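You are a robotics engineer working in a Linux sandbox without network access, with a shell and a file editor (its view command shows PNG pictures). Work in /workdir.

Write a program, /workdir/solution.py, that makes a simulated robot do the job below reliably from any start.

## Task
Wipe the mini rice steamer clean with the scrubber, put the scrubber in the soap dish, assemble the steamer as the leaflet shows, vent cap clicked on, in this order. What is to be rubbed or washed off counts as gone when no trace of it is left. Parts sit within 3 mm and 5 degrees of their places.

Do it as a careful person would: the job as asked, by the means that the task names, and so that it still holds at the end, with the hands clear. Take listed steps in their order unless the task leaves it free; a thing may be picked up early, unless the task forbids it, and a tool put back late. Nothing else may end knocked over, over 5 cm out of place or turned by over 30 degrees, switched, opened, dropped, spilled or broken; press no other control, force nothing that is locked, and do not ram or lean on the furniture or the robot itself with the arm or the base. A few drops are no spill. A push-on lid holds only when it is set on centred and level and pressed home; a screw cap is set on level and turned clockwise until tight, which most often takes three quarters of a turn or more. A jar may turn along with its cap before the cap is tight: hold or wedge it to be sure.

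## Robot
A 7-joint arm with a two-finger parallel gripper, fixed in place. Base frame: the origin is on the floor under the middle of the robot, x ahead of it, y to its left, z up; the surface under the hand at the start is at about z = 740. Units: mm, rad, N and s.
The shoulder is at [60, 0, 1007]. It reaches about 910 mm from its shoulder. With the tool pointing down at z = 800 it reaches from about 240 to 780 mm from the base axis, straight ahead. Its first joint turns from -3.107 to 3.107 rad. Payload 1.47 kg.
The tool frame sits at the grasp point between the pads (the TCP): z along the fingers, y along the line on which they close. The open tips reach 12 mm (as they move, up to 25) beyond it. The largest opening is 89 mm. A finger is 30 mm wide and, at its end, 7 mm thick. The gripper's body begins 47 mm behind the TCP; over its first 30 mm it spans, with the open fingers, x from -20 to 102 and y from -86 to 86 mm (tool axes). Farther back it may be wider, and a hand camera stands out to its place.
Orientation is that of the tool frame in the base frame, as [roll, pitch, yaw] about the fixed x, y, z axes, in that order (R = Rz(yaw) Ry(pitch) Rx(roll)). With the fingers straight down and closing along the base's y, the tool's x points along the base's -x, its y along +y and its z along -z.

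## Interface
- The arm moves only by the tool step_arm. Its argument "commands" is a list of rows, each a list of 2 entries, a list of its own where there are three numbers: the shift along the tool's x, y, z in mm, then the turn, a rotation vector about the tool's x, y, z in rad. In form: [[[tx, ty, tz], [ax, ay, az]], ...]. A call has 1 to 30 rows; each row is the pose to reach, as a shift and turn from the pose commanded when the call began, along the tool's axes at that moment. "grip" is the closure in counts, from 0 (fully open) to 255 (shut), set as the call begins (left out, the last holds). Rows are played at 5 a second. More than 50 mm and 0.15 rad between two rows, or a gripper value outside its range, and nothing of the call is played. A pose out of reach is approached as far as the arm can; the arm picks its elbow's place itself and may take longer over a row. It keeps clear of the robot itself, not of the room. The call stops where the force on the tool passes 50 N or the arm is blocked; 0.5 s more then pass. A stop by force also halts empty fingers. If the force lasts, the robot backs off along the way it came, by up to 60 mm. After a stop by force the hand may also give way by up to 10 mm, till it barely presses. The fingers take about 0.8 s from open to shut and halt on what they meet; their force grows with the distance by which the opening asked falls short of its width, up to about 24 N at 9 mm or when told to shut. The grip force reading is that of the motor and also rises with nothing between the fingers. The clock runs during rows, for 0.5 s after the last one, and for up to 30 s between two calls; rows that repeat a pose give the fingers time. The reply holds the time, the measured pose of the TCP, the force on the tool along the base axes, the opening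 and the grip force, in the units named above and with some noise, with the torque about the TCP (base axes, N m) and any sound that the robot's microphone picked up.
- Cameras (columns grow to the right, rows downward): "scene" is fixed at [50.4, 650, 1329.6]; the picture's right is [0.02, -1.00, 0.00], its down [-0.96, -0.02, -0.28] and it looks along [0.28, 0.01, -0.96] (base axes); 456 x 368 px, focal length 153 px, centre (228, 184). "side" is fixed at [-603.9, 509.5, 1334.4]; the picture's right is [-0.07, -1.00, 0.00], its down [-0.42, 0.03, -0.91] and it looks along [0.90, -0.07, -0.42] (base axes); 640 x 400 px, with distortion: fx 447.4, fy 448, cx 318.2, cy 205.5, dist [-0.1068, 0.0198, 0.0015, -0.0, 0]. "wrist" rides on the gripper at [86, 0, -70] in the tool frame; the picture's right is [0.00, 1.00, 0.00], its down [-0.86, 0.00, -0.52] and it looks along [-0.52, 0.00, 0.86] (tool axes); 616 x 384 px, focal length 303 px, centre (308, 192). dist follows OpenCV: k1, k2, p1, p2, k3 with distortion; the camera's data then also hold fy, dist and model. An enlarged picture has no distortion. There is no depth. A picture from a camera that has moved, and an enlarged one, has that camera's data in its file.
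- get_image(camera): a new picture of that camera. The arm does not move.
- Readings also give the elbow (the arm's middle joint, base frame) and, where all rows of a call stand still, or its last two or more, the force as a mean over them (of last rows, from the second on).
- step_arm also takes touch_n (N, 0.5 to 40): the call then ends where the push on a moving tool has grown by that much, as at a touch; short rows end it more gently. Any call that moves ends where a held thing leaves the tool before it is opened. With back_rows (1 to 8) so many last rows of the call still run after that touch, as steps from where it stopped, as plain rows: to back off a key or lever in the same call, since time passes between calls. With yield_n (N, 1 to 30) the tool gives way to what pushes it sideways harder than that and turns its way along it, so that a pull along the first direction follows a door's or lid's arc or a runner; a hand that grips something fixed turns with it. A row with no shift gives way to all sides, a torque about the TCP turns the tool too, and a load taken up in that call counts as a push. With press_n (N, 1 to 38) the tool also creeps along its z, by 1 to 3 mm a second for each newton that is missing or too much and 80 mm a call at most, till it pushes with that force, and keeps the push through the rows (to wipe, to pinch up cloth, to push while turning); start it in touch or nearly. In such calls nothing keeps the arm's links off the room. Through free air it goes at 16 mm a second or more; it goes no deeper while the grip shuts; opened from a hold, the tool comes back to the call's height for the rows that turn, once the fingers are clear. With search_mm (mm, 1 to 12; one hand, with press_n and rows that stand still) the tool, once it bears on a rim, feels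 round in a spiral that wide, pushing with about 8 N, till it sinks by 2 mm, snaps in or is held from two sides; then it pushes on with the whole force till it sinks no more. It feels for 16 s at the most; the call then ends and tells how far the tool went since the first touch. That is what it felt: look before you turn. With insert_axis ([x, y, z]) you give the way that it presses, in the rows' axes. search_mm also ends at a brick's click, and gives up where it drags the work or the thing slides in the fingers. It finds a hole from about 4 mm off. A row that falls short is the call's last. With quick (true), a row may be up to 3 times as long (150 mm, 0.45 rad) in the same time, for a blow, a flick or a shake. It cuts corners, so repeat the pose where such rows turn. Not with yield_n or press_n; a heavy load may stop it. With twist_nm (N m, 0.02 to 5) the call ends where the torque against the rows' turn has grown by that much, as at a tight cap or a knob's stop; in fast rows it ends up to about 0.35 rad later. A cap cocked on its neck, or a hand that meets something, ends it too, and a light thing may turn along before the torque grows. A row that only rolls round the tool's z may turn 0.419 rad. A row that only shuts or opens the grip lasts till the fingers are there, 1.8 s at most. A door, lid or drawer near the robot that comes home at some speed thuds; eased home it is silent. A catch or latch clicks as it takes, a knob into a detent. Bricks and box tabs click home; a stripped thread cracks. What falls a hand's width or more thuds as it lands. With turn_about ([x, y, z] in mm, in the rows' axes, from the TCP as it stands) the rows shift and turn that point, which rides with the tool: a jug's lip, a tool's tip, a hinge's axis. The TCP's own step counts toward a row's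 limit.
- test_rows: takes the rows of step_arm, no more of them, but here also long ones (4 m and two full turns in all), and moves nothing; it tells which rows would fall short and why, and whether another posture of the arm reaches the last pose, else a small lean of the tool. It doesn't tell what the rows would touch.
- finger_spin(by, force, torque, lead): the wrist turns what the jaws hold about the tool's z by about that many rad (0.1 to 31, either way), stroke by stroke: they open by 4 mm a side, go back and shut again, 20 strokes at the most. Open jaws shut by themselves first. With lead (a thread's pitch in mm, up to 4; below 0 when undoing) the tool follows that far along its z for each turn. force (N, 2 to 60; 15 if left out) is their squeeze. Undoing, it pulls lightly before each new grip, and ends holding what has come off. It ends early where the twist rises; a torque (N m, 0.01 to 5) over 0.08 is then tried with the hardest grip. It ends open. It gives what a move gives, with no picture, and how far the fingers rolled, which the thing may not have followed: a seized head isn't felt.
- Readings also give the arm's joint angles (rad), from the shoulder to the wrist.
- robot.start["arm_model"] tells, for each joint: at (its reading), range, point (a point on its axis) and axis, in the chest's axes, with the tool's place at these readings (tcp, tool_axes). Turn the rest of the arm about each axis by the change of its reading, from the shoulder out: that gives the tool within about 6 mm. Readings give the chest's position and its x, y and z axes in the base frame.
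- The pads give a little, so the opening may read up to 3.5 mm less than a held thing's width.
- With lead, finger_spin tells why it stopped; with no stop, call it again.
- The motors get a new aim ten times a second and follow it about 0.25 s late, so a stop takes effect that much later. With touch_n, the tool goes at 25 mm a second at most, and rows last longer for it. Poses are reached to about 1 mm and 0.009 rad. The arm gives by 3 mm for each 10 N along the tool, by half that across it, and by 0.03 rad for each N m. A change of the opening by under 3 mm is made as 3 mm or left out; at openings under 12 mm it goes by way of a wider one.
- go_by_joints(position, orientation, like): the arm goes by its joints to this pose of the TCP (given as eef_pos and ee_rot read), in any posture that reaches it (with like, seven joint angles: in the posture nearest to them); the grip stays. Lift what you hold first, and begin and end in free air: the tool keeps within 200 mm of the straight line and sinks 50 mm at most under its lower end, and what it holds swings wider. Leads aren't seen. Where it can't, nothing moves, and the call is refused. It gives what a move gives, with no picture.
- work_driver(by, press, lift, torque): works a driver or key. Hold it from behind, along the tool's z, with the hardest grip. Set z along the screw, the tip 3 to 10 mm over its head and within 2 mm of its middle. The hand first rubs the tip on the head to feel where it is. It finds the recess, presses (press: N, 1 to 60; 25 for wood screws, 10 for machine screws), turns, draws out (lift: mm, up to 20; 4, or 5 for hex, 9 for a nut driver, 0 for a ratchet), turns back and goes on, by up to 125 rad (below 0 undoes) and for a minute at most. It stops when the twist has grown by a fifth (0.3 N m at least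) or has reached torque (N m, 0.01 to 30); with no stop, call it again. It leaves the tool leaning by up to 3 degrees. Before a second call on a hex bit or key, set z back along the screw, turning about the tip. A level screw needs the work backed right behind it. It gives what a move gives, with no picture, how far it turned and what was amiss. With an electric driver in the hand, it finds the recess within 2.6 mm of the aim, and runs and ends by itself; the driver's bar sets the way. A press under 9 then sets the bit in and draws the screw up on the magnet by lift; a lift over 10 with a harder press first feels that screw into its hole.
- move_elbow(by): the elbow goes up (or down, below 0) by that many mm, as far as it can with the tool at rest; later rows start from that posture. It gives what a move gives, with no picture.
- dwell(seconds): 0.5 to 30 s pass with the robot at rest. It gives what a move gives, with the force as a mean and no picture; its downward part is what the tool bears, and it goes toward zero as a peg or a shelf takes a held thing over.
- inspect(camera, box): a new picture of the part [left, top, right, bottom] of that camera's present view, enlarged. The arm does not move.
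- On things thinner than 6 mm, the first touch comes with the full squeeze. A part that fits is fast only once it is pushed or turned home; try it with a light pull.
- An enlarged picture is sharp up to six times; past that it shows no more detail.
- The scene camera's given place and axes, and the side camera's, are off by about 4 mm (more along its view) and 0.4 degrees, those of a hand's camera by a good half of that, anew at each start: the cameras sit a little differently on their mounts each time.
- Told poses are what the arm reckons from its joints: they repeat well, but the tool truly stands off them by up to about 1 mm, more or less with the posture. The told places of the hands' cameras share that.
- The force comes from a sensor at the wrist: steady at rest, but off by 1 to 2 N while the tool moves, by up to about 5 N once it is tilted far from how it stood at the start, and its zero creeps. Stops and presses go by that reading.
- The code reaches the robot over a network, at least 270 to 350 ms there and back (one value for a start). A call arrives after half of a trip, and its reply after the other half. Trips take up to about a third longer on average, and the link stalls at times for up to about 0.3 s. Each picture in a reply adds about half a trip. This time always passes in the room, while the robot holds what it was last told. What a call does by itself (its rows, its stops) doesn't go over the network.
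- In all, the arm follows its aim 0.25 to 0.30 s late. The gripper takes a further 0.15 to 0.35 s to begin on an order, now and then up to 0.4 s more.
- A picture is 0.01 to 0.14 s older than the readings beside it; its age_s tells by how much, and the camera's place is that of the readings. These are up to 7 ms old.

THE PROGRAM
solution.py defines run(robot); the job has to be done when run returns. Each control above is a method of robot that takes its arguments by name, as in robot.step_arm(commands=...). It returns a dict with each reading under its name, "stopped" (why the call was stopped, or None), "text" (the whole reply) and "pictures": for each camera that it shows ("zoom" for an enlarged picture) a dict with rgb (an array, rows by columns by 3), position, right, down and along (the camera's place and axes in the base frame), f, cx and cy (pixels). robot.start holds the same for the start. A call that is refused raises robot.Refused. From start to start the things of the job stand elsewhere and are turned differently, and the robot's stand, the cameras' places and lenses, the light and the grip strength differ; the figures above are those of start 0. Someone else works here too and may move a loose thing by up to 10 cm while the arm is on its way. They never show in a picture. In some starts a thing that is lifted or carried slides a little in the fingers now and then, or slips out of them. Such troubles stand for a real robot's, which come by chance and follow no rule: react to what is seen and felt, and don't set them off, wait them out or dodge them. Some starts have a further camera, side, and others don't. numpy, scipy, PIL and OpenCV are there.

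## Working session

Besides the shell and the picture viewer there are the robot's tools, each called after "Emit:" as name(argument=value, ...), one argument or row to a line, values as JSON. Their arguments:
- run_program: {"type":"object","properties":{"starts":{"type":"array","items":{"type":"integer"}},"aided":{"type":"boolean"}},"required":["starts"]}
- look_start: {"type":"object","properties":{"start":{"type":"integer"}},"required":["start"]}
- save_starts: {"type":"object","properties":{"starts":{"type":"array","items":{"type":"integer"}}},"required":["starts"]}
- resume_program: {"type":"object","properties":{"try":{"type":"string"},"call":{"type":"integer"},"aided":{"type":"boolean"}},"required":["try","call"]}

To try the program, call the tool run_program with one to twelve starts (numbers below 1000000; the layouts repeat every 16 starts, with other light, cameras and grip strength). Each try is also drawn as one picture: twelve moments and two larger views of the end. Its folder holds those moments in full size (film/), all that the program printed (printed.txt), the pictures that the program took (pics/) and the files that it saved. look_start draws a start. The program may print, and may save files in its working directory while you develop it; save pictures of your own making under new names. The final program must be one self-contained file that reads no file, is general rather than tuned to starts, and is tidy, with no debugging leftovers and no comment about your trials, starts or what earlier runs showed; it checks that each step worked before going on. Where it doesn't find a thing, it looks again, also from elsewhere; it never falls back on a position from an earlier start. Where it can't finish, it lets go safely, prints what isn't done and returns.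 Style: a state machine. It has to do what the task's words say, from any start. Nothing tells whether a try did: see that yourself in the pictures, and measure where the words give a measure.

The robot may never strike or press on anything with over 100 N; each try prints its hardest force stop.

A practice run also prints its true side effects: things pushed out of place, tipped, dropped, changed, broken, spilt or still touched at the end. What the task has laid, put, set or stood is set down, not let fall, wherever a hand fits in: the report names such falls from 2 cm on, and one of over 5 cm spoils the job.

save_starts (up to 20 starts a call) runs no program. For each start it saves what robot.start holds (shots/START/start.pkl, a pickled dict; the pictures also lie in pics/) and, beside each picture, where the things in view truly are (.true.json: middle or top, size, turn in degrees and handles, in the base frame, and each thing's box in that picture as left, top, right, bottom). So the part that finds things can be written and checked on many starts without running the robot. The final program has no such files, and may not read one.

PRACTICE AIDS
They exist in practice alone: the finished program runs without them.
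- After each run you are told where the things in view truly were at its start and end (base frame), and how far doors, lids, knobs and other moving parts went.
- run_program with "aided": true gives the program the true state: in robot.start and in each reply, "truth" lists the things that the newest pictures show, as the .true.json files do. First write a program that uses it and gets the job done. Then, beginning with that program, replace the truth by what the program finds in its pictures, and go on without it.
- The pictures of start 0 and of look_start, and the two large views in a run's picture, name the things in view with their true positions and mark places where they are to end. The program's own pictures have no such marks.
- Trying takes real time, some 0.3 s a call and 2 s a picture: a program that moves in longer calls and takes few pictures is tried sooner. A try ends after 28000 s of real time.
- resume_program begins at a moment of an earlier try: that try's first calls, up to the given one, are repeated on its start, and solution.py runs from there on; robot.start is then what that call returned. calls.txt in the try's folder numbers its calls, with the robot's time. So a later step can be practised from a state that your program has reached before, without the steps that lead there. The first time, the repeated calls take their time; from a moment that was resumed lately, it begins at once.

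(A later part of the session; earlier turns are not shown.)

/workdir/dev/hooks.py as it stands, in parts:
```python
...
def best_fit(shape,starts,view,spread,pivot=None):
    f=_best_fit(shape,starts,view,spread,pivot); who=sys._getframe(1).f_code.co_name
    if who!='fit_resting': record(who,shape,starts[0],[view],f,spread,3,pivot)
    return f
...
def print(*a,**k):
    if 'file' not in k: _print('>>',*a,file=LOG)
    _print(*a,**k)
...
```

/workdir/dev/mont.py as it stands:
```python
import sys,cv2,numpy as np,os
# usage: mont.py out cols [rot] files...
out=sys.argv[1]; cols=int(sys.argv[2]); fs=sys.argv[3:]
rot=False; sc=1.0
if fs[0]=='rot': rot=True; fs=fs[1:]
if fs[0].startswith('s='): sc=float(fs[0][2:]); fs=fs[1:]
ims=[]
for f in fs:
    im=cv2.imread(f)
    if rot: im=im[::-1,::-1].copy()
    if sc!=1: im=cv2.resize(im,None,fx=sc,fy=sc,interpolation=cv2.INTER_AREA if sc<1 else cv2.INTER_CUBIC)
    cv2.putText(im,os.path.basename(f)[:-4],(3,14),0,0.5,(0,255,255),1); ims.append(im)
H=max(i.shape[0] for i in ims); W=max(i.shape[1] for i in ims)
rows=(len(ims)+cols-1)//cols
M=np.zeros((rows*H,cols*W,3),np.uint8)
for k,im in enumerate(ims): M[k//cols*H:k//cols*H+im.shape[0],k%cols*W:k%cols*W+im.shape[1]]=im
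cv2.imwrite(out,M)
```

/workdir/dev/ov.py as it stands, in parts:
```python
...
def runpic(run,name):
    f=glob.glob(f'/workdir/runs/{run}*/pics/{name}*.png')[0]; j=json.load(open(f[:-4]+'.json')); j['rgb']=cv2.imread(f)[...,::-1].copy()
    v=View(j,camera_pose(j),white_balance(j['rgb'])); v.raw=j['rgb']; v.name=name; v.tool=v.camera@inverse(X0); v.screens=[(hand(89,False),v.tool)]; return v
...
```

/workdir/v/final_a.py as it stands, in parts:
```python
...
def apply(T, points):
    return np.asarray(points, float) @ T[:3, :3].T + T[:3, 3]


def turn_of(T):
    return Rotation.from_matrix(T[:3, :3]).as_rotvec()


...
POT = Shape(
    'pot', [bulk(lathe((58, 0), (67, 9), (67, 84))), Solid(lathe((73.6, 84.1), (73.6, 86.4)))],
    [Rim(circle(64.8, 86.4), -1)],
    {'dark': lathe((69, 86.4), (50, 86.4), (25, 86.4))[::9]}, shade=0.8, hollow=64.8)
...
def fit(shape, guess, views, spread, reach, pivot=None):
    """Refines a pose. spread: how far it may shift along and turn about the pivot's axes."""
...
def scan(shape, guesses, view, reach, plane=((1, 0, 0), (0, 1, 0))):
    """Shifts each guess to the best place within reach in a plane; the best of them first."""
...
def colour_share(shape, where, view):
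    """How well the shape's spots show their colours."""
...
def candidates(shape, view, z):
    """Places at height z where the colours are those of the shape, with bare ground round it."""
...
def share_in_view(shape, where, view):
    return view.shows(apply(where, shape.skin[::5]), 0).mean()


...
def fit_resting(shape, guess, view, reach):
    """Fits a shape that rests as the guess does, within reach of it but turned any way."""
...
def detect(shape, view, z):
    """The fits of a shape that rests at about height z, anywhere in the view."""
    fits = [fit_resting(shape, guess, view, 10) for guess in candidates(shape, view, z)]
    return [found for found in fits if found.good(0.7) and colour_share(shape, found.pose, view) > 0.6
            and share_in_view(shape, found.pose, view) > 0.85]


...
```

View /workdir/runs/031_start53/film.png

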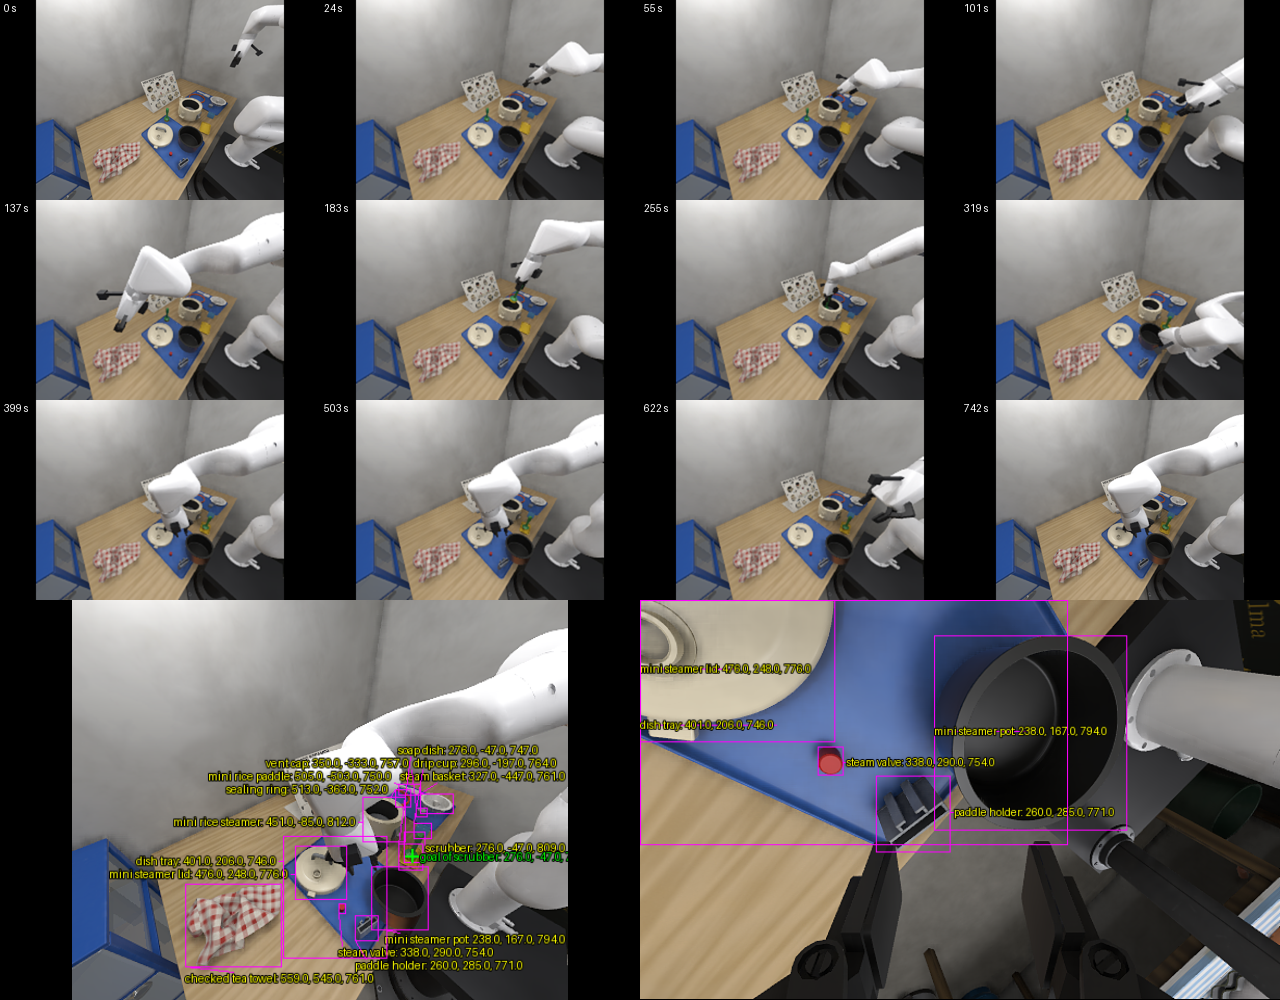

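```bash
cd /workdir/runs/031_start53 && ls . pics | head -150 && sed -n 60,130p calls.txt | cut -c1-220
```

```text
.:
calls.txt
film
film.png
pics
printed.txt
solution.py

pics:
000_scene.json
000_scene.png
000_side.json
000_side.png
000_wrist.json
000_wrist.png
006_wrist.json
006_wrist.png
010_wrist.json
010_wrist.png
014_wrist.json
014_wrist.png
018_wrist.json
018_wrist.png
022_wrist.json
022_wrist.png
027_wrist.json
027_wrist.png
031_wrist.json
031_wrist.png
036_wrist.json
036_wrist.png
040_wrist.json
040_wrist.png
045_wrist.json
045_wrist.png
049_wrist.json
049_wrist.png
053_wrist.json
053_wrist.png
058_wrist.json
058_wrist.png
063_wrist.json
063_wrist.png
067_wrist.json
067_wrist.png
071_wrist.json
071_wrist.png
076_zoom.json
076_zoom.png
079_zoom.json
079_zoom.png
087_zoom.json
087_zoom.png
092_zoom.json
092_zoom.png
093_zoom.json
093_zoom.png
097_zoom.json
097_zoom.png
111_zoom.json
111_zoom.png
112_zoom.json
112_zoom.png
116_zoom.json
116_zoom.png
130_zoom.json
130_zoom.png
131_zoom.json
131_zoom.png
135_zoom.json
135_zoom.png
136_zoom.json
136_zoom.png
140_zoom.json
140_zoom.png
141_zoom.json
141_zoom.png
146_zoom.json
146_zoom.png
154_zoom.json
154_zoom.png
157_zoom.json
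157_zoom.png
163_wrist.json
163_wrist.png
172_wrist.json
172_wrist.png
177_zoom.json
177_zoom.png
184_wrist.json
184_wrist.png
190_zoom.json
190_zoom.png
196_wrist.json
196_wrist.png
202_zoom.json
202_zoom.png
208_wrist.json
208_wrist.png
214_zoom.json
214_zoom.png
220_wrist.json
220_wrist.png
226_zoom.json
226_zoom.png
232_wrist.json
232_wrist.png
238_zoom.json
238_zoom.png
244_wrist.json
244_wrist.png
250_zoom.json
250_zoom.png
256_wrist.json
256_wrist.png
262_zoom.json
262_zoom.png
269_wrist.json
269_wrist.png
275_zoom.json
275_zoom.png
281_wrist.json
281_wrist.png
286_zoom.json
286_zoom.png
293_wrist.json
293_wrist.png
298_zoom.json
298_zoom.png
305_wrist.json
305_wrist.png
310_zoom.json
310_zoom.png
316_wrist.json
316_wrist.png
322_zoom.json
322_zoom.png
328_wrist.json
328_wrist.png
333_zoom.json
333_zoom.png
340_wrist.json
340_wrist.png
345_zoom.json
345_zoom.png
351_wrist.json
351_wrist.png
357_zoom.json
357_zoom.png
60 164.6 s inspect
61 166.0 s step_arm
62 167.4 s dwell
63 170.7 s step_arm
64 173.3 s step_arm
65 175.1 s step_arm
66 176.5 s dwell
67 176.9 s inspect
68 179.6 s step_arm
69 183.4 s step_arm
70 184.7 s dwell
71 185.1 s inspect
72 185.6 s inspect
73 187.7 s step_arm
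74 189.0 s step_arm
75 190.5 s dwell
76 190.9 s inspect
77 192.3 s step_arm
78 196.8 s step_arm
79 198.8 s step_arm
80 205.8 s step_arm
81 212.6 s step_arm
82 219.6 s step_arm
83 221.0 s step_arm
84 223.2 s step_arm
85 225.2 s step_arm
86 226.6 s dwell
87 227.0 s inspect
88 227.6 s inspect
89 229.7 s step_arm
90 231.0 s step_arm
91 232.4 s dwell
92 232.8 s inspect
93 234.1 s step_arm
94 238.6 s step_arm
95 240.8 s step_arm
96 247.8 s step_arm
97 254.7 s step_arm
98 261.6 s step_arm
99 263.1 s step_arm
100 265.4 s step_arm
101 267.3 s step_arm
102 268.7 s dwell
103 269.1 s inspect
104 269.8 s inspect
105 275.3 s step_arm
106 277.9 s step_arm
107 279.3 s dwell
108 279.6 s inspect
109 280.2 s inspect
110 281.7 s step_arm
111 283.2 s dwell
112 283.5 s inspect
113 284.1 s inspect
114 286.7 s step_arm
115 288.7 s step_arm
116 290.0 s step_arm
117 291.4 s dwell
118 291.8 s inspect
119 294.2 s step_arm
120 295.5 s step_arm
121 302.4 s step_arm
122 305.3 s step_arm
123 306.3 s step_arm
124 307.7 s dwell
125 308.0 s inspect
126 309.8 s step_arm
127 311.1 s dwell
128 311.5 s inspect
129 314.8 s step_arm
130 317.1 s step_arm
```

```bash
cd /workdir && rm -f v/a.png && python dev/mont.py v/a.png 3 runs/031_start53/pics/{154_zoom,157_zoom,163_wrist,172_wrist,177_zoom,184_wrist,190_zoom,196_wrist,202_zoom}.png; sed -n 120,165p runs/031_start53/calls.txt | tr '\n' ';'
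```

```text
120 295.5 s step_arm;121 302.4 s step_arm;122 305.3 s step_arm;123 306.3 s step_arm;124 307.7 s dwell;125 308.0 s inspect;126 309.8 s step_arm;127 311.1 s dwell;128 311.5 s inspect;129 314.8 s step_arm;130 317.1 s step_arm;131 318.8 s step_arm;132 320.3 s dwell;133 320.6 s get_image;134 323.5 s step_arm;135 324.8 s dwell;136 327.2 s step_arm;137 329.9 s step_arm;138 331.2 s move_elbow;139 335.8 s step_arm;140 337.2 s dwell;141 337.6 s get_image;142 341.2 s step_arm;143 346.7 s step_arm;144 347.9 s step_arm;145 349.3 s dwell;146 349.7 s inspect;147 351.7 s step_arm;148 352.8 s step_arm;149 355.5 s step_arm;150 361.4 s step_arm;151 362.8 s dwell;152 363.2 s get_image;153 366.8 s step_arm;154 372.7 s step_arm;155 373.9 s step_arm;156 375.4 s dwell;157 375.8 s inspect;158 377.7 s step_arm;159 378.8 s step_arm;160 381.4 s step_arm;161 387.3 s step_arm;162 388.8 s dwell;163 389.1 s get_image;164 392.7 s step_arm;165 398.7 s step_arm;
```

View /workdir/v/a.png

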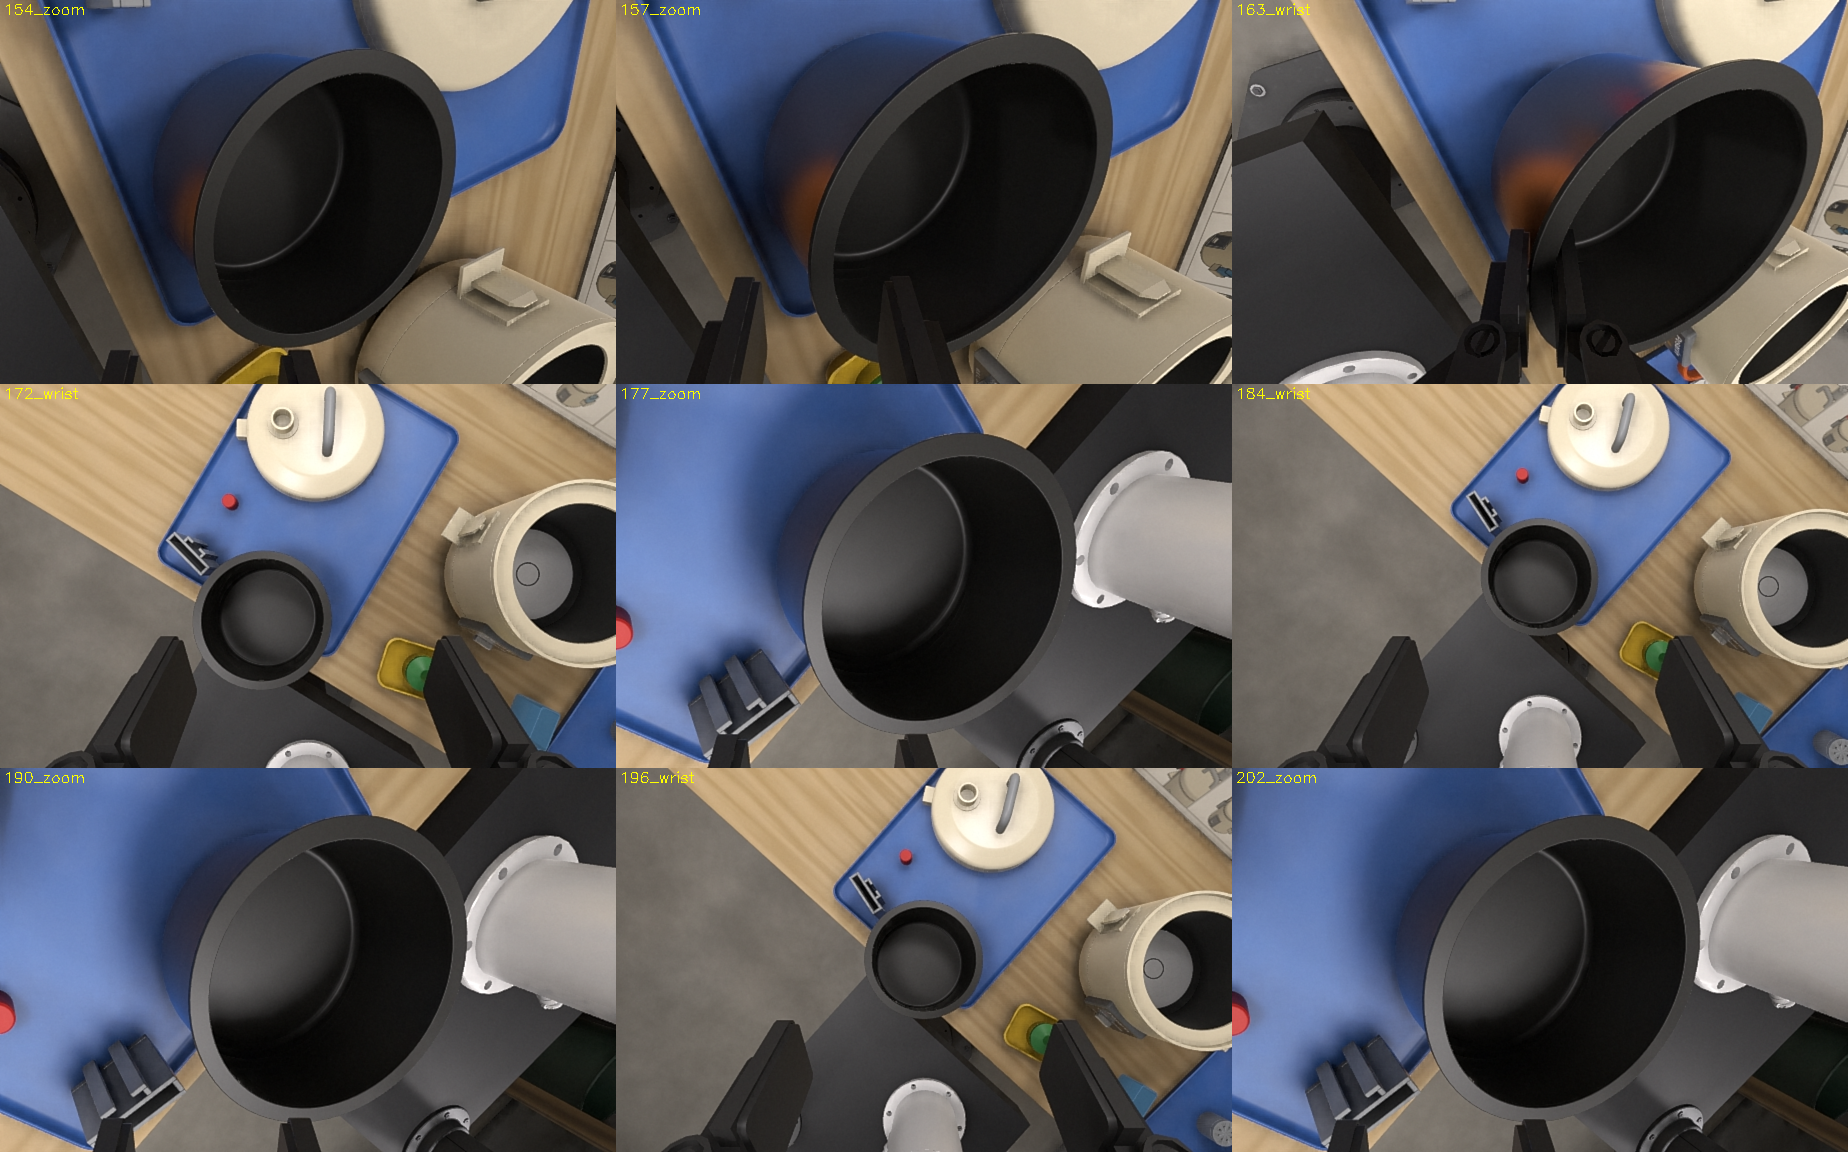

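```bash
cd /workdir && cat runs/031_start53/pics/177_zoom.json; echo; cat dev/ov.py | head -40; sed -n 1,70p dev/hooks.py; cat dev/drop.py
```

```text
{"position": [404.0, 204.8, 1012.1], "right": [-0.6528, -0.6516, 0.3864], "down": [-0.4651, 0.7474, 0.4746], "along": [-0.5979, 0.13, -0.7909], "f": 468.8, "cx": 203.5, "cy": 291.1, "age_s": 0.026}
exec(open('/workdir/dev/vt.py').read())
BYNAME={s.name:s for s in SHAPES}
def loadov(f):
    d=pickle.load(open(f,'rb')); d['rgb']=d['rgb'] if d['rgb'].ndim==3 else cv2.imdecode(d['rgb'],1); v=View.__new__(View); v.rgb=d['rgb'].astype(np.float32); v.raw=d['rgb']; v.camera=d['cam']; v.focal=d['f']; v.centre=d['c']
    v.screens=[(hand(round(d['gap']),False) if n=='hand' else BYNAME[n],w) for n,w in d['screens']]; v.name=os.path.basename(f)[:-4]
    d['shape']=BYNAME[d['shape']]; return v,d
def ovs(run,pat): return [loadov(f) for f in sorted(glob.glob(f'/workdir/runs/{run}*/ov/{pat}*.pkl'))]
import json
def runpic(run,name):
    f=glob.glob(f'/workdir/runs/{run}*/pics/{name}*.png')[0]; j=json.load(open(f[:-4]+'.json')); j['rgb']=cv2.imread(f)[...,::-1].copy()
    v=View(j,camera_pose(j),white_balance(j['rgb'])); v.raw=j['rgb']; v.name=name; v.tool=v.camera@inverse(X0); v.screens=[(hand(89,False),v.tool)]; return v
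import re
def withtruth(runs,pat):
    out=[]
    for run in runs:
      for dname in sorted(glob.glob(f'/workdir/runs/{run}*')):
        for l in open(dname+'/log.txt'):
            m=re.match(r'FIT (\S+) .* T \[(.*?)\] y(\S+) t(\S+) z(.*)',l)
            if m and re.search(pat,m[1]):
                v,d=loadov(f'{dname}/ov/{m[1]}.pkl'); d['T']=np.array(m[2].split(','),float); d['yaw']=float(m[3]); d['tilt']=m[4]; d['z']=m[5]; d['run']=dname.split('/')[-1]; out.append((v,d))
    return out
def tune(mk,p,D,steps,centre,iters=3,sig=.5):
    "coordinate descent: edge agreement plus closeness to the truth"
    def one(S,v,d):
        g=shifted(d['pose'],d['T']-apply(d['pose'],centre)) if 'start' not in d else d['start']
        f=fit(S,g,[v],(1,1,1,.01,.01,.02),1.5); m=match(S,f.pose,v,1.0)
        r=np.abs(misses(v,f.pose,*m[:3])); r[~m[3]]=1
        e=apply(f.pose,centre)-d['T']; d['e']=e
        return np.mean(r**2/(r**2+.25**2))*10+np.minimum(((e/sig)**2).sum(),9)*.25
    def cost(p):
        S=mk(p); return np.mean([one(S,v,d) for v,d in D])
    p=np.array(p,float); steps=np.array(steps,float); c=cost(p); print('start',c)
    for it in range(iters):
        for i in np.flatnonzero(steps):
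            for s in (1,-1):
                moved=False
                while True:
                    q=p.copy(); q[i]+=s*steps[i]; c2=cost(q)
                    if c2<c-1e-3: p,c,moved=q,c2,True
                    else: break
import pickle, os, sys, traceback, io
os.makedirs('ov',exist_ok=True); os.makedirs('st',exist_ok=True)
def overlay(v,items,txt=''):
    im=np.clip(v.rgb[...,::-1],0,255).astype(np.uint8).copy()
    for shape,where in items:
        p,q,n,ok=match(shape,where,v,0.8)
        if len(p):
            r=np.abs(misses(v,where,p,q,n))
            for u,o,e in zip(v.project(apply(where,p))[0],ok,r):
                cv2.circle(im,tuple(np.round(u*16).astype(int).tolist()),20,(0,255,0) if o and e<.6 else (255,0,255),-1,cv2.LINE_AA,4)
    cv2.putText(im,txt,(3,30),0,.5,(0,255,255),1); return im
_fit=fit; NF=[0]; RESUME=None; PATCH=None; STOP_AFTER=None
TN={'scrubber':'scrubber','steamer':'mini rice steamer','soap dish':'wand dish','pot':'mini steamer pot','basket':'steam basket','sealing ring':'sealing ring','lid':'mini steamer lid','valve':'steam valve','drip cup':'drip cup','paddle holder':'paddle holder','paddle':'mini rice paddle','vent cap':'vent cap'}
def tr(shape):
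    t=JOB.robot.truth.get(TN[shape.name])
    return '' if not t else 'T %s y%s t%s z%s'%(t.get('centre',t.get('top')),t.get('yaw'),t.get('tilt'),t.get('foot_top_z'))
def record(who,shape,guess,views,f,spread,reach,pivot):
    NF[0]+=1; d=inverse(guess)@f.pose; B=np.eye(4) if pivot is None else pivot
    name='%03d_%s_%s'%(NF[0],who,shape.name.split()[-1]); m=apply(f.pose,shape.middle)
    log('FIT',name,'%.2f n%d'%(f.share,f.count),m.round(1),'y%.1f t%.1f'%(np.degrees(yaw_of(f.pose)),np.degrees(tilt_of(f.pose))),'d',(B[:3,:3].T@(m-apply(guess,shape.middle))).round(1),np.degrees(B[:3,:3].T@guess[:3,:3]@turn_of(d)).round(1),tr(shape))
    cv2.imwrite('ov/'+name+'.jpg',overlay(views[-1],[(shape,f.pose)],'%.2f'%f.share),[1,92])
    v=views[-1]
    pickle.dump(dict(rgb=cv2.imencode('.png',np.clip(v.rgb,0,255).astype(np.uint8))[1],f=v.focal,c=v.centre,cam=v.camera,screens=[(s.name,w) for s,w in v.screens],shape=shape.name,guess=guess,pose=f.pose,spread=spread,reach=reach,pivot=pivot,gap=JOB.arm.gap,tool=JOB.arm.tool),open('ov/'+name+'.pkl','wb'))
def fit(shape,guess,views,spread,reach,pivot=None):
    f=_fit(shape,guess,views,spread,reach,pivot); who=sys._getframe(1).f_code.co_name
    if who not in ('best_fit','<listcomp>'): record(who,shape,guess,views,f,spread,reach,pivot)
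    return f
_best_fit=best_fit
def best_fit(shape,starts,view,spread,pivot=None):
    f=_best_fit(shape,starts,view,spread,pivot); who=sys._getframe(1).f_code.co_name
    if who!='fit_resting': record(who,shape,starts[0],[view],f,spread,3,pivot)
    return f
def debug_plate(view,rgb,red):
    NF[0]+=1; a=np.clip(rgb[::-1,:,::-1],0,255).astype(np.uint8); b=np.clip(red[::-1]*1500+100,0,255).astype(np.uint8)
    im=np.zeros((384,616+384,3),np.uint8); v=np.clip(view.rgb[...,::-1],0,255).astype(np.uint8)[:384,:616]; im[:v.shape[0],:v.shape[1]]=v
    im[:363,616:616+363]=cv2.resize(b,None,fx=3,fy=3)[...,None]
    cv2.imwrite('ov/%03d_plate.png'%NF[0],im); np.save('ov/%03d_plate.npy'%NF[0],rgb); log('PLATE',NF[0],'max %.3f'%red.max(),'bright %.0f'%rgb.max(),[int((red>t).sum()) for t in (.02,.03,.04,.05,.08)])
_print=print
def print(*a,**k):
    if 'file' not in k: _print('>>',*a,file=LOG)
    _print(*a,**k)
class _P(pickle.Pickler):
    def persistent_id(s,o):
        if isinstance(o,Shape): return ('s',o.name)
        if isinstance(o,Part): return ('p',o.shape.name)
        if isinstance(o,Logged): return ('r','')
        if isinstance(o,State): return ('e',o.value)
        if type(o) in (Job,Arm,Chain,Camera,World,Solid): return ('o',type(o).__name__,id(o),_dump(o.__dict__) if id(o) not in SEEN and not SEEN.add(id(o)) else None)
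SEEN=set()
def _dump(o):
    b=io.BytesIO(); _P(b).dump(o); return b.getvalue()
def _load(b,robot,memo):
    class U(pickle.Unpickler):
        def persistent_load(s,p):
            if p[0]=='s': return next(x for x in SHAPES if x.name==p[1])
            if p[0]=='p': return next(x for x in PARTS if x.shape.name==p[1])
            if p[0]=='r': return robot
            if p[0]=='e': return State(p[1])
            if p[2] not in memo: memo[p[2]]=object.__new__(globals()[p[1]])
            if p[3] is not None: memo[p[2]].__dict__.update(_load(p[3],robot,memo))
            return memo[p[2]]
    return U(io.BytesIO(b)).load()
for _s in State:
    if _s is State.DONE: continue
    def _w(f,name):
        def g(self):
            log('==',name,self.part.shape.name if self.part else '','call',self.robot.n)
            SEEN.clear()
            if not os.path.exists('st/%d.pkl'%self.robot.n): open('st/%d.pkl'%self.robot.n,'wb').write(_dump((self,name)))
            try: r=f(self)
# dev only: lets each listed part fall; h<0: shuts the fingers again at once; (h,tilt): tilts it first
_mh=Job.measure_held
def _drop(self):
    n=self.part.shape.name if self.part else ''
    if sys._getframe(1).f_code.co_name=='pick' and DROP.get(n):
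        h=DROP[n].pop(0); a=self.arm; tilt=0
        if isinstance(h,tuple): h,tilt=h
        low=apply(a.tool@self.held,self.part.shape.points)[:,2].min()-self.world.table_z-3
        a.move(raised(a.tool,abs(h)-low))
        if tilt: a.move(a.tool@pose(turn=(0,tilt,0)))
        a.set_gap(a.gap+5)
        if h>0: a.move(raised(a.tool,40))
        a.set_gap(0)
        r=self.robot.get_image(camera='scene'); log('DROPPED',n,h,tr(self.part.shape))
    return _mh(self)
Job.measure_held=_drop
```

```bash
cd /workdir && cat dev/vt.py | head -30; cat > dev/t1.py <<'EOF'
exec(open('/workdir/dev/ov.py').read())
run='031_start53'
vs=[runpic(run,n) for n in ('172_wrist','177_zoom','184_wrist','190_zoom','196_wrist','202_zoom')]
for v in vs: v.screens=[]
for v in vs:
    if 'wrist' in v.name:
        fs=detect(POT,v,742); g=fs[0].pose if fs else None
        print(v.name,[(round(f.share,2),apply(f.pose,POT.middle).round(1)) for f in fs])
    f=fit(POT,g,[v],(6,6,2.5,0,0,0),6); print('  level',round(f.share,2),apply(f.pose,POT.middle).round(1))
    f=fit(POT,g,[v],(8,8,8,.1,.1,0),10); print('  free',round(f.share,2),apply(f.pose,POT.middle).round(1),np.degrees(turn_of(f.pose)).round(1))
    f=best_fit(POT,scan(POT,[g],v,20),v,(8,8,8,.1,.1,0)); print('  free scan',round(f.share,2),apply(f.pose,POT.middle).round(1),np.degrees(turn_of(f.pose)).round(1))
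EOF
OMP_NUM_THREADS=1 python dev/t1.py
```

```text
import glob,pickle,os,time,sys
for f in sorted(glob.glob('/workdir/src/[1-9]*.py')): exec(compile(open(f).read(),f,'exec'))
np.set_printoptions(precision=2,suppress=True,linewidth=180)
X0=pose((85.7,0,-70.7),(0,-np.arcsin(.517),0))@pose(turn=(0,0,PI/2))
X1=X0@pose([0.99,-0.88,1.4],np.array([2.59,-3.85,-4.5])*1e-3)
def load(f,X=X1,wb=True):
    d=pickle.load(open(f,'rb')); T=np.eye(4); T[:3,:3]=d['R']; T[:3,3]=d['p']
    v=View(d,T@X,white_balance(d['rgb']) if wb else 1.0); v.raw=d['rgb']; v.name=os.path.basename(f)[:-4]; v.tool=T; return v
def overlay(v,items,txt=''):
    im=v.raw[...,::-1].copy()
    for shape,where in items:
        p,q,n,ok=match(shape,where,v,0.8)
        if len(p):
            r=np.abs(misses(v,where,p,q,n))
            for u,o,e in zip(v.project(apply(where,p))[0],ok,r):
                cv2.circle(im,tuple(np.round(u*16).astype(int)),20,(0,255,0) if o and e<.5 else (255,0,255),-1,cv2.LINE_AA,4)
    cv2.putText(im,getattr(v,'name','')+' '+txt,(3,14),0,.5,(0,255,255),1)
    c=np.zeros((384,616,3),np.uint8); c[:im.shape[0],:im.shape[1]]=im[:384,:616]; return c
def sheet(ims,out='/workdir/v/a.png',cols=3,sc=1):
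    ims=list(ims)
    while len(ims)%cols: ims.append(ims[0]*0)
    M=np.vstack([np.hstack(ims[i:i+cols]) for i in range(0,len(ims),cols)])
    cv2.imwrite(out,M if sc==1 else cv2.resize(M,None,fx=sc,fy=sc,interpolation=cv2.INTER_AREA))
172_wrist []Traceback (most recent call last):
  File "/workdir/dev/t1.py", line 9, in <module>
    f=fit(POT,g,[v],(6,6,2.5,0,0,0),6); print('  level',round(f.share,2),apply(f.pose,POT.middle).round(1))
  File "/workdir/src/30_vision.py", line 197, in fit
    pivot = upright(apply(guess, shape.middle)) if pivot is None else pivot
                    ~~~~~^^^^^^^^^^^^^^^^^^^^^
  File "/workdir/src/10_geometry.py", line 66, in apply
    return np.asarray(points, float) @ T[:3, :3].T + T[:3, 3]
                                       ~^^^^^^^^
TypeError: 'NoneType' object is not subscriptable
```

```bash
cd /workdir && cat > dev/t1.py <<'EOF'
exec(open('/workdir/dev/ov.py').read())
run='031_start53'
vs=[runpic(run,n) for n in ('172_wrist','177_zoom','184_wrist','190_zoom','196_wrist','202_zoom')]
for v in vs: v.screens=[]
for v in vs:
    if 'wrist' in v.name:
        cs=candidates(POT,v,742); print(v.name,[c[:3,3].round() for c in cs])
        fs=[fit_resting(POT,c,v,10) for c in cs]
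        print('   ',[(round(f.share,2),apply(f.pose,POT.middle).round(1),round(colour_share(POT,f.pose,v),2),round(share_in_view(POT,f.pose,v),2)) for f in fs])
        g=max(fs,key=lambda f:f.share).pose
    f=fit(POT,g,[v],(6,6,2.5,0,0,0),6); print('  level',round(f.share,2),apply(f.pose,POT.middle).round(1))
    f=fit(POT,g,[v],(8,8,8,.1,.1,0),10); print('  free',round(f.share,2),apply(f.pose,POT.middle).round(1),np.degrees(turn_of(f.pose)).round(1))
    f=best_fit(POT,scan(POT,[g],v,20),v,(8,8,8,.1,.1,0)); print('  free scan',round(f.share,2),apply(f.pose,POT.middle).round(1),np.degrees(turn_of(f.pose)).round(1))
EOF
OMP_NUM_THREADS=1 python dev/t1.py
```

```text
172_wrist [array([242., 163., 742.]), array([282., -77., 742.]), array([202.,  99., 742.])]
    [(np.float64(0.49), array([240.9, 162.8, 781.8]), np.float32(1.0), np.float64(1.0)), (np.float64(0.24), array([292.4, -86.5, 787. ]), np.float32(0.45), np.float64(1.0)), (np.float64(0.12), array([196.7,  91.3, 785.7]), np.float32(0.8), np.float64(1.0))]
  level 0.48 [240.9 162.8 781.5]
  free 0.59 [244.9 160.9 790.2] [-2.4 -5.7  0. ]
  free scan 0.56 [238.1 162.7 792.9] [-4.2 -7.5  0. ]
  level 0.34 [240.3 165.9 785.6]
  free 0.54 [236.9 163.7 791.1] [-3.2  5.4  0. ]
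  free scan 0.55 [240.7 167.  794.5] [-0.6  2.9  0. ]
184_wrist [array([243., 162., 742.]), array([ 271., -102.,  742.]), array([195.,  94., 742.])]
    [(np.float64(0.98), array([239.4, 162.5, 793.8]), np.float32(1.0), np.float64(1.0)), (np.float64(0.24), array([274. , -96.2, 782.7]), np.float32(0.57), np.float64(1.0)), (np.float64(0.09), array([198.4,  81.8, 784.7]), np.float32(0.69), np.float64(1.0))]
  level 0.98 [239.3 162.4 794.7]
  free 0.99 [235.5 162.1 796.6] [-0.4  7.3  0. ]
  free scan 0.99 [235.5 162.1 796.6] [-0.4  7.2  0. ]
  level 0.23 [235.8 160.6 793.2]
  free 0.55 [238.3 165.1 792.5] [-2.4  4.5  0. ]
  free scan 0.93 [237.7 167.9 797.7] [ 0.3  6.9 -0.1]
196_wrist [array([243., 162., 742.]), array([ 271., -102.,  742.]), array([235., -34., 742.])]
    [(np.float64(0.99), array([239.6, 162.5, 793.7]), np.float32(1.0), np.float64(1.0)), (np.float64(0.28), array([273.8, -94.9, 785. ]), np.float32(0.59), np.float64(1.0)), (np.float64(0.22), array([246.5, -39.1, 783.7]), np.float32(0.55), np.float64(1.0))]
  level 0.99 [239.5 162.6 794.4]
  free 1.0 [235.8 162.4 796.4] [-0.2  7.1  0. ]
  free scan 1.0 [235.8 162.4 796.4] [-0.2  7.1  0. ]
  level 0.23 [235.8 160.7 793.3]
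  free 0.58 [239.4 165.9 793.6] [-1.9  3.6  0. ]
  free scan 0.85 [237.7 167.9 797.6] [ 0.2  7.2 -0.1]
```

```bash
cd /workdir && ls runs | wc -l; grep -H "left the tool\|slipped" runs/*/printed.txt | cut -c1-170; echo; for d in runs/0{2,3}*; do [ -f $d/log.txt ] && grep -H -B3 "left the tool" $d/log.txt | cut -c1-260 | head -8; done | head -70
```

```text
96
runs/018_start11/printed.txt:pick (lid): stopped in row 4: the held thing left the tool; the commanded pose is now the measured one
runs/022_start35/printed.txt:wipe (scrubber): stopped in row 3: the held thing left the tool; the commanded pose is now the measured one
runs/022_start36/printed.txt:wipe (scrubber): stopped in row 5: the held thing left the tool; the commanded pose is now the measured one
runs/022_start37/printed.txt:place (scrubber): stopped in row 9: the held thing left the tool; the commanded pose is now the measured one
runs/023_start36/printed.txt:pick (scrubber): it has slipped out of the fingers
runs/023_start37/printed.txt:pick (scrubber): it has slipped out of the fingers
runs/024_start36/printed.txt:pick (valve): it has slipped out of the fingers
runs/024_start36/printed.txt:pick (vent cap): it has slipped out of the fingers
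runs/024_start37/printed.txt:pick (valve): it has slipped out of the fingers
runs/024_start37/printed.txt:pick (vent cap): it has slipped out of the fingers
runs/024_start38/printed.txt:pick (valve): it has slipped out of the fingers
runs/024_start38/printed.txt:pick (vent cap): it has slipped out of the fingers
runs/024_start40/printed.txt:pick (valve): it has slipped out of the fingers
runs/025_start44/printed.txt:pick (lid): stopped in row 4: the held thing left the tool; the commanded pose is now the measured one
runs/031_start53/printed.txt:pick (pot): stopped in row 8: the held thing left the tool; the commanded pose is now the measured one

runs/022_start35/log.txt-== recover scrubber call 62
runs/022_start35/log.txt-  63 130s step_arm {'commands': 2} [443.0, 438.6, 1045.8] F [0.4, -0.1, -0.6] M [0.04, 0.05, 0.0] gap 20.5 gf 28.2   
runs/022_start35/log.txt-== wipe scrubber call 63
runs/022_start35/log.txt:  64 132s step_arm {'commands': 5} [372.7, 435.6, 1071.0] F [0.1, -0.1, 0.0] M [0.04, 0.01, -0.01] gap 0.0 gf 22.5 q [ 0.49  0.05  0.48  1.74 -0.04  1.18  0.09] STOP heard: thud | stopped in row 3: the held thing left the tool; the com
runs/022_start35/log.txt:!! Trouble('stopped in row 3: the held thing left the tool; the commanded pose is now the measured one')
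runs/022_start35/log.txt:>> wipe (scrubber): stopped in row 3: the held thing left the tool; the commanded pose is now the measured one
runs/022_start36/log.txt-  45 114s step_arm {'commands': 11} [308.8, 567.8, 1047.4] F [0.0, 0.1, -0.4] M [-0.01, 0.0, 0.0] gap 22.8 gf 19.7   
runs/022_start36/log.txt-== wipe scrubber call 45
runs/022_start36/log.txt-  46 115s move_elbow {'by': 150} [308.9, 567.7, 1047.4] F [0.0, 0.0, -0.4] M [0.0, 0.01, 0.01] gap 22.8 gf 20.3   out of reach, approached as far as the arm can: row 1
runs/022_start36/log.txt:  47 117s step_arm {'commands': 5} [302.3, 430.6, 1096.3] F [0.1, 0.1, -0.4] M [-0.01, 0.02, 0.0] gap 0.0 gf 14.9 q [ 0.55 -0.11  0.49  1.83  0.03  1.23  0.14] STOP heard: thud | stopped in row 5: the held thing left the tool; the comm
runs/022_start36/log.txt:!! Trouble('stopped in row 5: the held thing left the tool; the commanded pose is now the measured one')
runs/022_start36/log.txt:>> wipe (scrubber): stopped in row 5: the held thing left the tool; the commanded pose is now the measured one
runs/022_start37/log.txt-  114 inspect {'camera': 'wrist', 'box': [319, 2, 427, 118]}
runs/022_start37/log.txt-PLATE 16 max 0.013 bright 127 [0, 0, 0, 0, 0]
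runs/022_start37/log.txt-== place scrubber call 114
runs/022_start37/log.txt:  115 282s step_arm {'commands': 21} [341.1, -16.2, 1086.4] F [-0.1, -0.4, -0.4] M [0.05, -0.01, 0.01] gap 0.0 gf 21.8 q [-0.   -0.74  0.01  2.34 -0.07  1.46  0.87] STOP heard: thud | stopped in row 9: the held thing left the tool; the
runs/022_start37/log.txt:!! Trouble('stopped in row 9: the held thing left the tool; the commanded pose is now the measured one')
runs/022_start37/log.txt:>> place (scrubber): stopped in row 9: the held thing left the tool; the commanded pose is now the measured one
runs/025_start44/log.txt-FIT 052_pick_lid 0.96 n318 [209.6 684.8 775.9] y72.7 t0.0 d [-0.2  0.1  0. ] [ 0.   0.  -0.1] T [203.0, 687.0, 776.0] y72.0 t0 z[744.0, 807.0]
runs/025_start44/log.txt-  199 380s step_arm {'commands': 8, 'touch_n': 5} [223.9, 676.5, 815.2] F [-0.3, -0.1, -0.2] M [0.02, -0.04, -0.02] gap 33.6 gf 0.0   
runs/025_start44/log.txt-  200 382s step_arm {'commands': 4, 'grip': 255} [224.7, 676.6, 815.3] F [-0.3, 0.8, 0.0] M [-0.07, -0.02, -0.03] gap 14.0 gf 27.8   
runs/025_start44/log.txt:  201 384s step_arm {'commands': 4} [224.1, 676.6, 846.3] F [-0.6, -0.3, -0.4] M [0.04, -0.09, -0.02] gap 0.0 gf 22.7 q [ 1.03  0.84  0.46  1.29 -0.42  0.94  0.29] STOP stopped in row 4: the held thing left the tool; the commanded pose
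runs/025_start44/log.txt:!! Trouble('stopped in row 4: the held thing left the tool; the commanded pose is now the measured one')
runs/025_start44/log.txt:>> pick (lid): stopped in row 4: the held thing left the tool; the commanded pose is now the measured one
```

```bash
cd /workdir && for d in runs/02[2-4]*; do echo "== $d"; grep DROPPED $d/log.txt | cut -c1-150; sort $d/printed.txt | uniq -c | cut -c1-150; done; grep -n -i "toppl\|lying\|rests" runs/024_start36/solution.py | cut -c1-170; for d in runs/01[89]* runs/020* runs/021* runs/025*; do echo "$d: $(cat $d/printed.txt | grep -v 'clean and' | cut -c1-60 | tr '\n' '|')"; done
```

```text
== runs/022_start34
DROPPED scrubber 28 T [598.0, 209.0, 809.0] y90.0 t0 z[744.0, 874.0]
DROPPED pot 28 T [377.0, 255.0, 787.0] y90.0 t0 z[744.0, 831.0]
DROPPED basket 28 T [374.0, -354.0, 761.0] y90.0 t0 z[744.0, 779.0]
DROPPED sealing ring 28 T [557.0, -257.0, 752.0] y90.0 t0 z[744.0, 760.0]
DROPPED lid 28 T [537.0, 346.0, 776.0] y29.0 t0 z[744.0, 807.0]
DROPPED valve 28 T [398.0, 396.0, 754.0] y90.0 t0 z[744.0, 765.0]
DROPPED vent cap 28 T [417.0, -234.0, 757.0] y88.0 t0 z[744.0, 771.0]
DROPPED drip cup 28 T [322.0, -121.0, 764.0] y7.0 t0 z[740.0, 788.0]
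DROPPED paddle holder 28 T [319.0, 392.0, 771.0] y-14.0 t0 z[744.0, 799.0]
DROPPED paddle 28 T [555.0, -400.0, 750.0] y45.0 t90 z[744.0, 757.0]
      1 The steamer is clean and assembled.
      1 pick (basket): dropped by the test
      1 pick (drip cup): dropped by the test
      1 pick (lid): dropped by the test
      1 pick (paddle holder): dropped by the test
      1 pick (paddle): dropped by the test
      1 pick (pot): dropped by the test
      1 pick (scrubber): dropped by the test
      1 pick (sealing ring): dropped by the test
      1 pick (valve): dropped by the test
      1 pick (vent cap): dropped by the test
== runs/022_start35
DROPPED scrubber 28 T [366.0, 652.0, 810.0] y140.0 t3 z[743.0, 877.0]
      1 Not done: wiping the steamer, placing the scrubber, placing the pot, placing the basket, placing the sealing ring, placing the lid, placing th
      1 pick (scrubber): dropped by the test
     11 search (scrubber): not to be seen
      2 wipe (scrubber): it does not show clearly in the hand
      1 wipe (scrubber): stopped in row 3: the held thing left the tool; the commanded pose is now the measured one
== runs/022_start36
DROPPED scrubber 28 T [338.0, 627.0, 809.0] y139.0 t1 z[744.0, 874.0]
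      1 Not done: wiping the steamer, placing the scrubber, placing the pot, placing the basket, placing the sealing ring, placing the lid, placing th
      1 pick (scrubber): dropped by the test
     13 search (scrubber): not to be seen
      1 wipe (scrubber): stopped in row 5: the held thing left the tool; the commanded pose is now the measured one
== runs/022_start37
DROPPED scrubber 28 T [541.0, 106.0, 809.0] y90.0 t0 z[744.0, 874.0]
      1 Not done: placing the scrubber, placing the pot, placing the basket, placing the sealing ring, placing the lid, placing the valve, placing the
      1 pick (scrubber): dropped by the test
      1 place (scrubber): stopped in row 9: the held thing left the tool; the commanded pose is now the measured one
     13 search (scrubber): not to be seen
== runs/023_start36
DROPPED scrubber -28 T [338.0, 627.0, 809.0] y139.0 t0 z[744.0, 874.0]
DROPPED scrubber 20 T [278.0, 574.0, 762.0] y-25.0 t96 z[728.0, 797.0]
      1 Not done: wiping the steamer, placing the scrubber, placing the pot, placing the basket, placing the sealing ring, placing the lid, placing th
      1 pick (scrubber): it has slid too far
      1 pick (scrubber): it has slipped out of the fingers
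     13 pick (scrubber): the scrubber cannot be taken where it is
== runs/023_start37
DROPPED scrubber -28 T [541.0, 106.0, 809.0] y89.0 t0 z[744.0, 874.0]
DROPPED scrubber 20 T [552.0, 117.0, 809.0] y-156.0 t0 z[744.0, 874.0]
      1                 ~~~~~~~^^
      1            ~^^^^^^
      1        ^^^^^^^^^^^^^^^^^^^^^^^^^
      1     JOB=Job(R); JOB.run()
      1     if self.measure_held() < 2.5:
      1     state = getattr(self, state.value)()
      1     try: r=f(self)
      1   File "<frozen runpy>", line 203, in _run_module_as_main
      1   File "<frozen runpy>", line 88, in _run_code
      1   File "solution.py", line 1258, in run
      1   File "solution.py", line 1612, in place
      1   File "solution.py", line 1809, in g
      1   File "solution.py", line 1825, in run
      1 Traceback (most recent call last):
      1 TypeError: '<' not supported between instances of 'NoneType' and 'float'
      1 pick (scrubber): it has slid too far
      1 pick (scrubber): it has slipped out of the fingers
== runs/024_start36
DROPPED valve 30 T [71.0, 653.0, 754.0] y130.0 t0 z[744.0, 765.0]
DROPPED vent cap 30 T [479.0, 187.0, 757.0] y70.0 t180 z[744.0, 771.0]
      1 Not done: placing the vent cap, placing the drip cup, placing the paddle holder, placing the paddle
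      1 pick (valve): it has slipped out of the fingers
      1 pick (vent cap): it has slipped out of the fingers
      4 place (vent cap): it does not go into its place
== runs/024_start37
DROPPED valve 30 T [362.0, 310.0, 754.0] y86.0 t0 z[744.0, 765.0]
DROPPED vent cap 30 T [304.0, -299.0, 757.0] y-137.0 t180 z[744.0, 771.0]
      1 Not done: placing the vent cap, placing the drip cup, placing the paddle holder, placing the paddle
      1 pick (valve): it has slipped out of the fingers
      1 pick (vent cap): it has slipped out of the fingers
      4 place (vent cap): it does not go into its place
== runs/024_start38
DROPPED valve 30 T [341.0, 360.0, 754.0] y81.0 t180 z[744.0, 765.0]
DROPPED vent cap 30 T [387.0, -297.0, 763.0] y43.0 t90 z[737.0, 789.0]
      1 Not done: placing the vent cap, placing the drip cup, placing the paddle holder, placing the paddle
      1 pick (valve): it has slipped out of the fingers
      1 pick (vent cap): it has slipped out of the fingers
      4 place (vent cap): it does not go into its place
== runs/024_start40
DROPPED valve 30 T [18.0, 684.0, 753.0] y169.0 t90 z[740.0, 766.0]
      1 Not done: placing the valve, placing the vent cap, placing the drip cup, placing the paddle holder, placing the paddle
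      1 pick (valve): it has slipped out of the fingers
      4 pick (valve): the valve cannot be taken where it is
221:    hollow: the radius of the opening in its top. rests: the turns about its y with which it
224:    def __init__(self, name, solids, rims=(), spots=None, symmetry=0, shade=0.5, hollow=0, rests=(0,)):
233:        self.rests = [pose(turn=(0, angle, 0)) @ pose(-self.middle) for angle in rests]
234:        self.rests = [raised(rest, -apply(rest, self.points)[:, 2].min()) for rest in self.rests]
236:    def toppled(self, where):
237:        return abs(tilt_of(where) - tilt_of(self.rests[0])) > 1
268:    spots={'green': [(0, 0, z) for z in (35, 65, 100, 115, 128)]}, shade=0.25, rests=(0, 1.675))
305:    spots={'red': [(0, 0, 10), (3, 0, 18), (-3, 0, 18)]}, shade=0.2, rests=(0, PI / 2))
309:    {'grey': circle(15, 26.6)[::6]}, rests=(0, PI / 2))
314:    {'teal': [(0, y, z) for y in (-16, 0, 16) for z in (15, 32)]}, symmetry=2, shade=0.3, rests=(0, 1.536))
326:    rests=(0, PI / 2, -PI / 2))
335:    symmetry=2, rests=[PI / 2])
675:    """Fits a shape that rests as the guess does, within reach of it but turned any way."""
691:    """The fits of a shape that rests in that way at about height z, anywhere in the view."""
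1107:                          for roll in part.rolls if abs(pitch) <= part.most_pitch or part.shape.toppled(where)]
1148:        foot = np.linalg.norm(apply(shape.rests[0], shape.points)[:, :2], axis=1).max()
1151:                where = upright(point, yaw) @ shape.rests[0]
1307:    def look_for(self, shapes, points, rests=1):
1315:                    fits = [found for rest in shape.rests[:rests] for found in detect(shape, rest, view, z)
1330:        guesses = [fit_resting(shape, ground @ rest, view, 10).pose for rest in shape.rests for view in views[:1]]
1333:        debug('rests', [(round(f.share, 2), f.count) for f in fits])
1464:        if not self.look_for(wanted, points, rests=None):
1467:            if len(shape.rests) > 1:
1493:        if cost > 8 or shape.toppled(where):
runs/018_start0: pick (vent cap): the vent cap is no longer where it was|place (drip cup): it does not go into its place|place (paddle holder): it does not go into its place|place (paddle holder): it does not go into its place|place (paddle holder): it does not go into its place|place (paddle): the arm fell short|check (paddle): the paddle is not to be seen in its place|search (paddle): not to be seen|search (paddle): not to be seen|search (paddle): not to be seen|search (paddle): not to be seen|search (paddle): not to be seen|search (paddle): not to be seen|search (paddle): not to be seen|search (paddle): not to be seen|Not done: placing the paddle|
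runs/018_start10: 
runs/018_start11: pick (lid): stopped in row 4: the held thing left the tool; |place (paddle holder): it does not go into its place|check (paddle): the paddle is not to be seen in its place|search (paddle): not to be seen|search (paddle): not to be seen|search (paddle): not to be seen|search (paddle): not to be seen|search (paddle): not to be seen|search (paddle): not to be seen|search (paddle): not to be seen|search (paddle): not to be seen|search (paddle): not to be seen|Not done: placing the paddle|
runs/018_start12: place (paddle): it does not go into its place|
runs/018_start13: place (scrubber): it does not go into its place|
runs/018_start14: search (paddle holder): not to be seen|place (paddle): it does not go into its place|place (paddle): its place is out of reach|place (paddle): its place is out of reach|place (paddle): its place is out of reach|place (paddle): its place is out of reach|place (paddle): its place is out of reach|place (paddle): its place is out of reach|place (paddle): its place is out of reach|place (paddle): its place is out of reach|place (paddle): its place is out of reach|Not done: placing the paddle|
runs/018_start15: 
runs/018_start7: pick (basket): the basket is no longer where it was|
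runs/018_start8: place (vent cap): it does not go into its place|place (paddle): it does not go into its place|
runs/018_start9: place (paddle): the arm fell short|
runs/019_start11: 
runs/020_start16: 
runs/020_start17: 
runs/020_start18: pick (basket): the basket is no longer where it was|
runs/020_start19: 
runs/020_start27: pick (sealing ring): the sealing ring is no longer where it |place (vent cap): it does not go into its place|pick (paddle holder): the paddle holder is no longer where i|
runs/020_start30: place (paddle holder): it does not go into its place|
runs/021_start20: pick (pot): the pot is no longer where it was|
runs/021_start21: 
runs/021_start22: 
runs/021_start23: 
runs/021_start24: pick (basket): the basket is no longer where it was|
runs/021_start25: pick (paddle): the paddle is no longer where it was|
runs/021_start26: 
runs/021_start28: 
runs/021_start29: 
runs/021_start31: 
runs/021_start32: 
runs/021_start33: 
runs/025_start41: pick (valve): the valve is no longer where it was|
runs/025_start42: pick (pot): the pot is no longer where it was|place (sealing ring): it has slid too far|
runs/025_start43: 
runs/025_start44: pick (lid): stopped in row 4: the held thing left the tool; |
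runs/025_start45: 
runs/025_start46: 
runs/025_start47: 
runs/025_start48: pick (sealing ring): the sealing ring is no longer where it |
```

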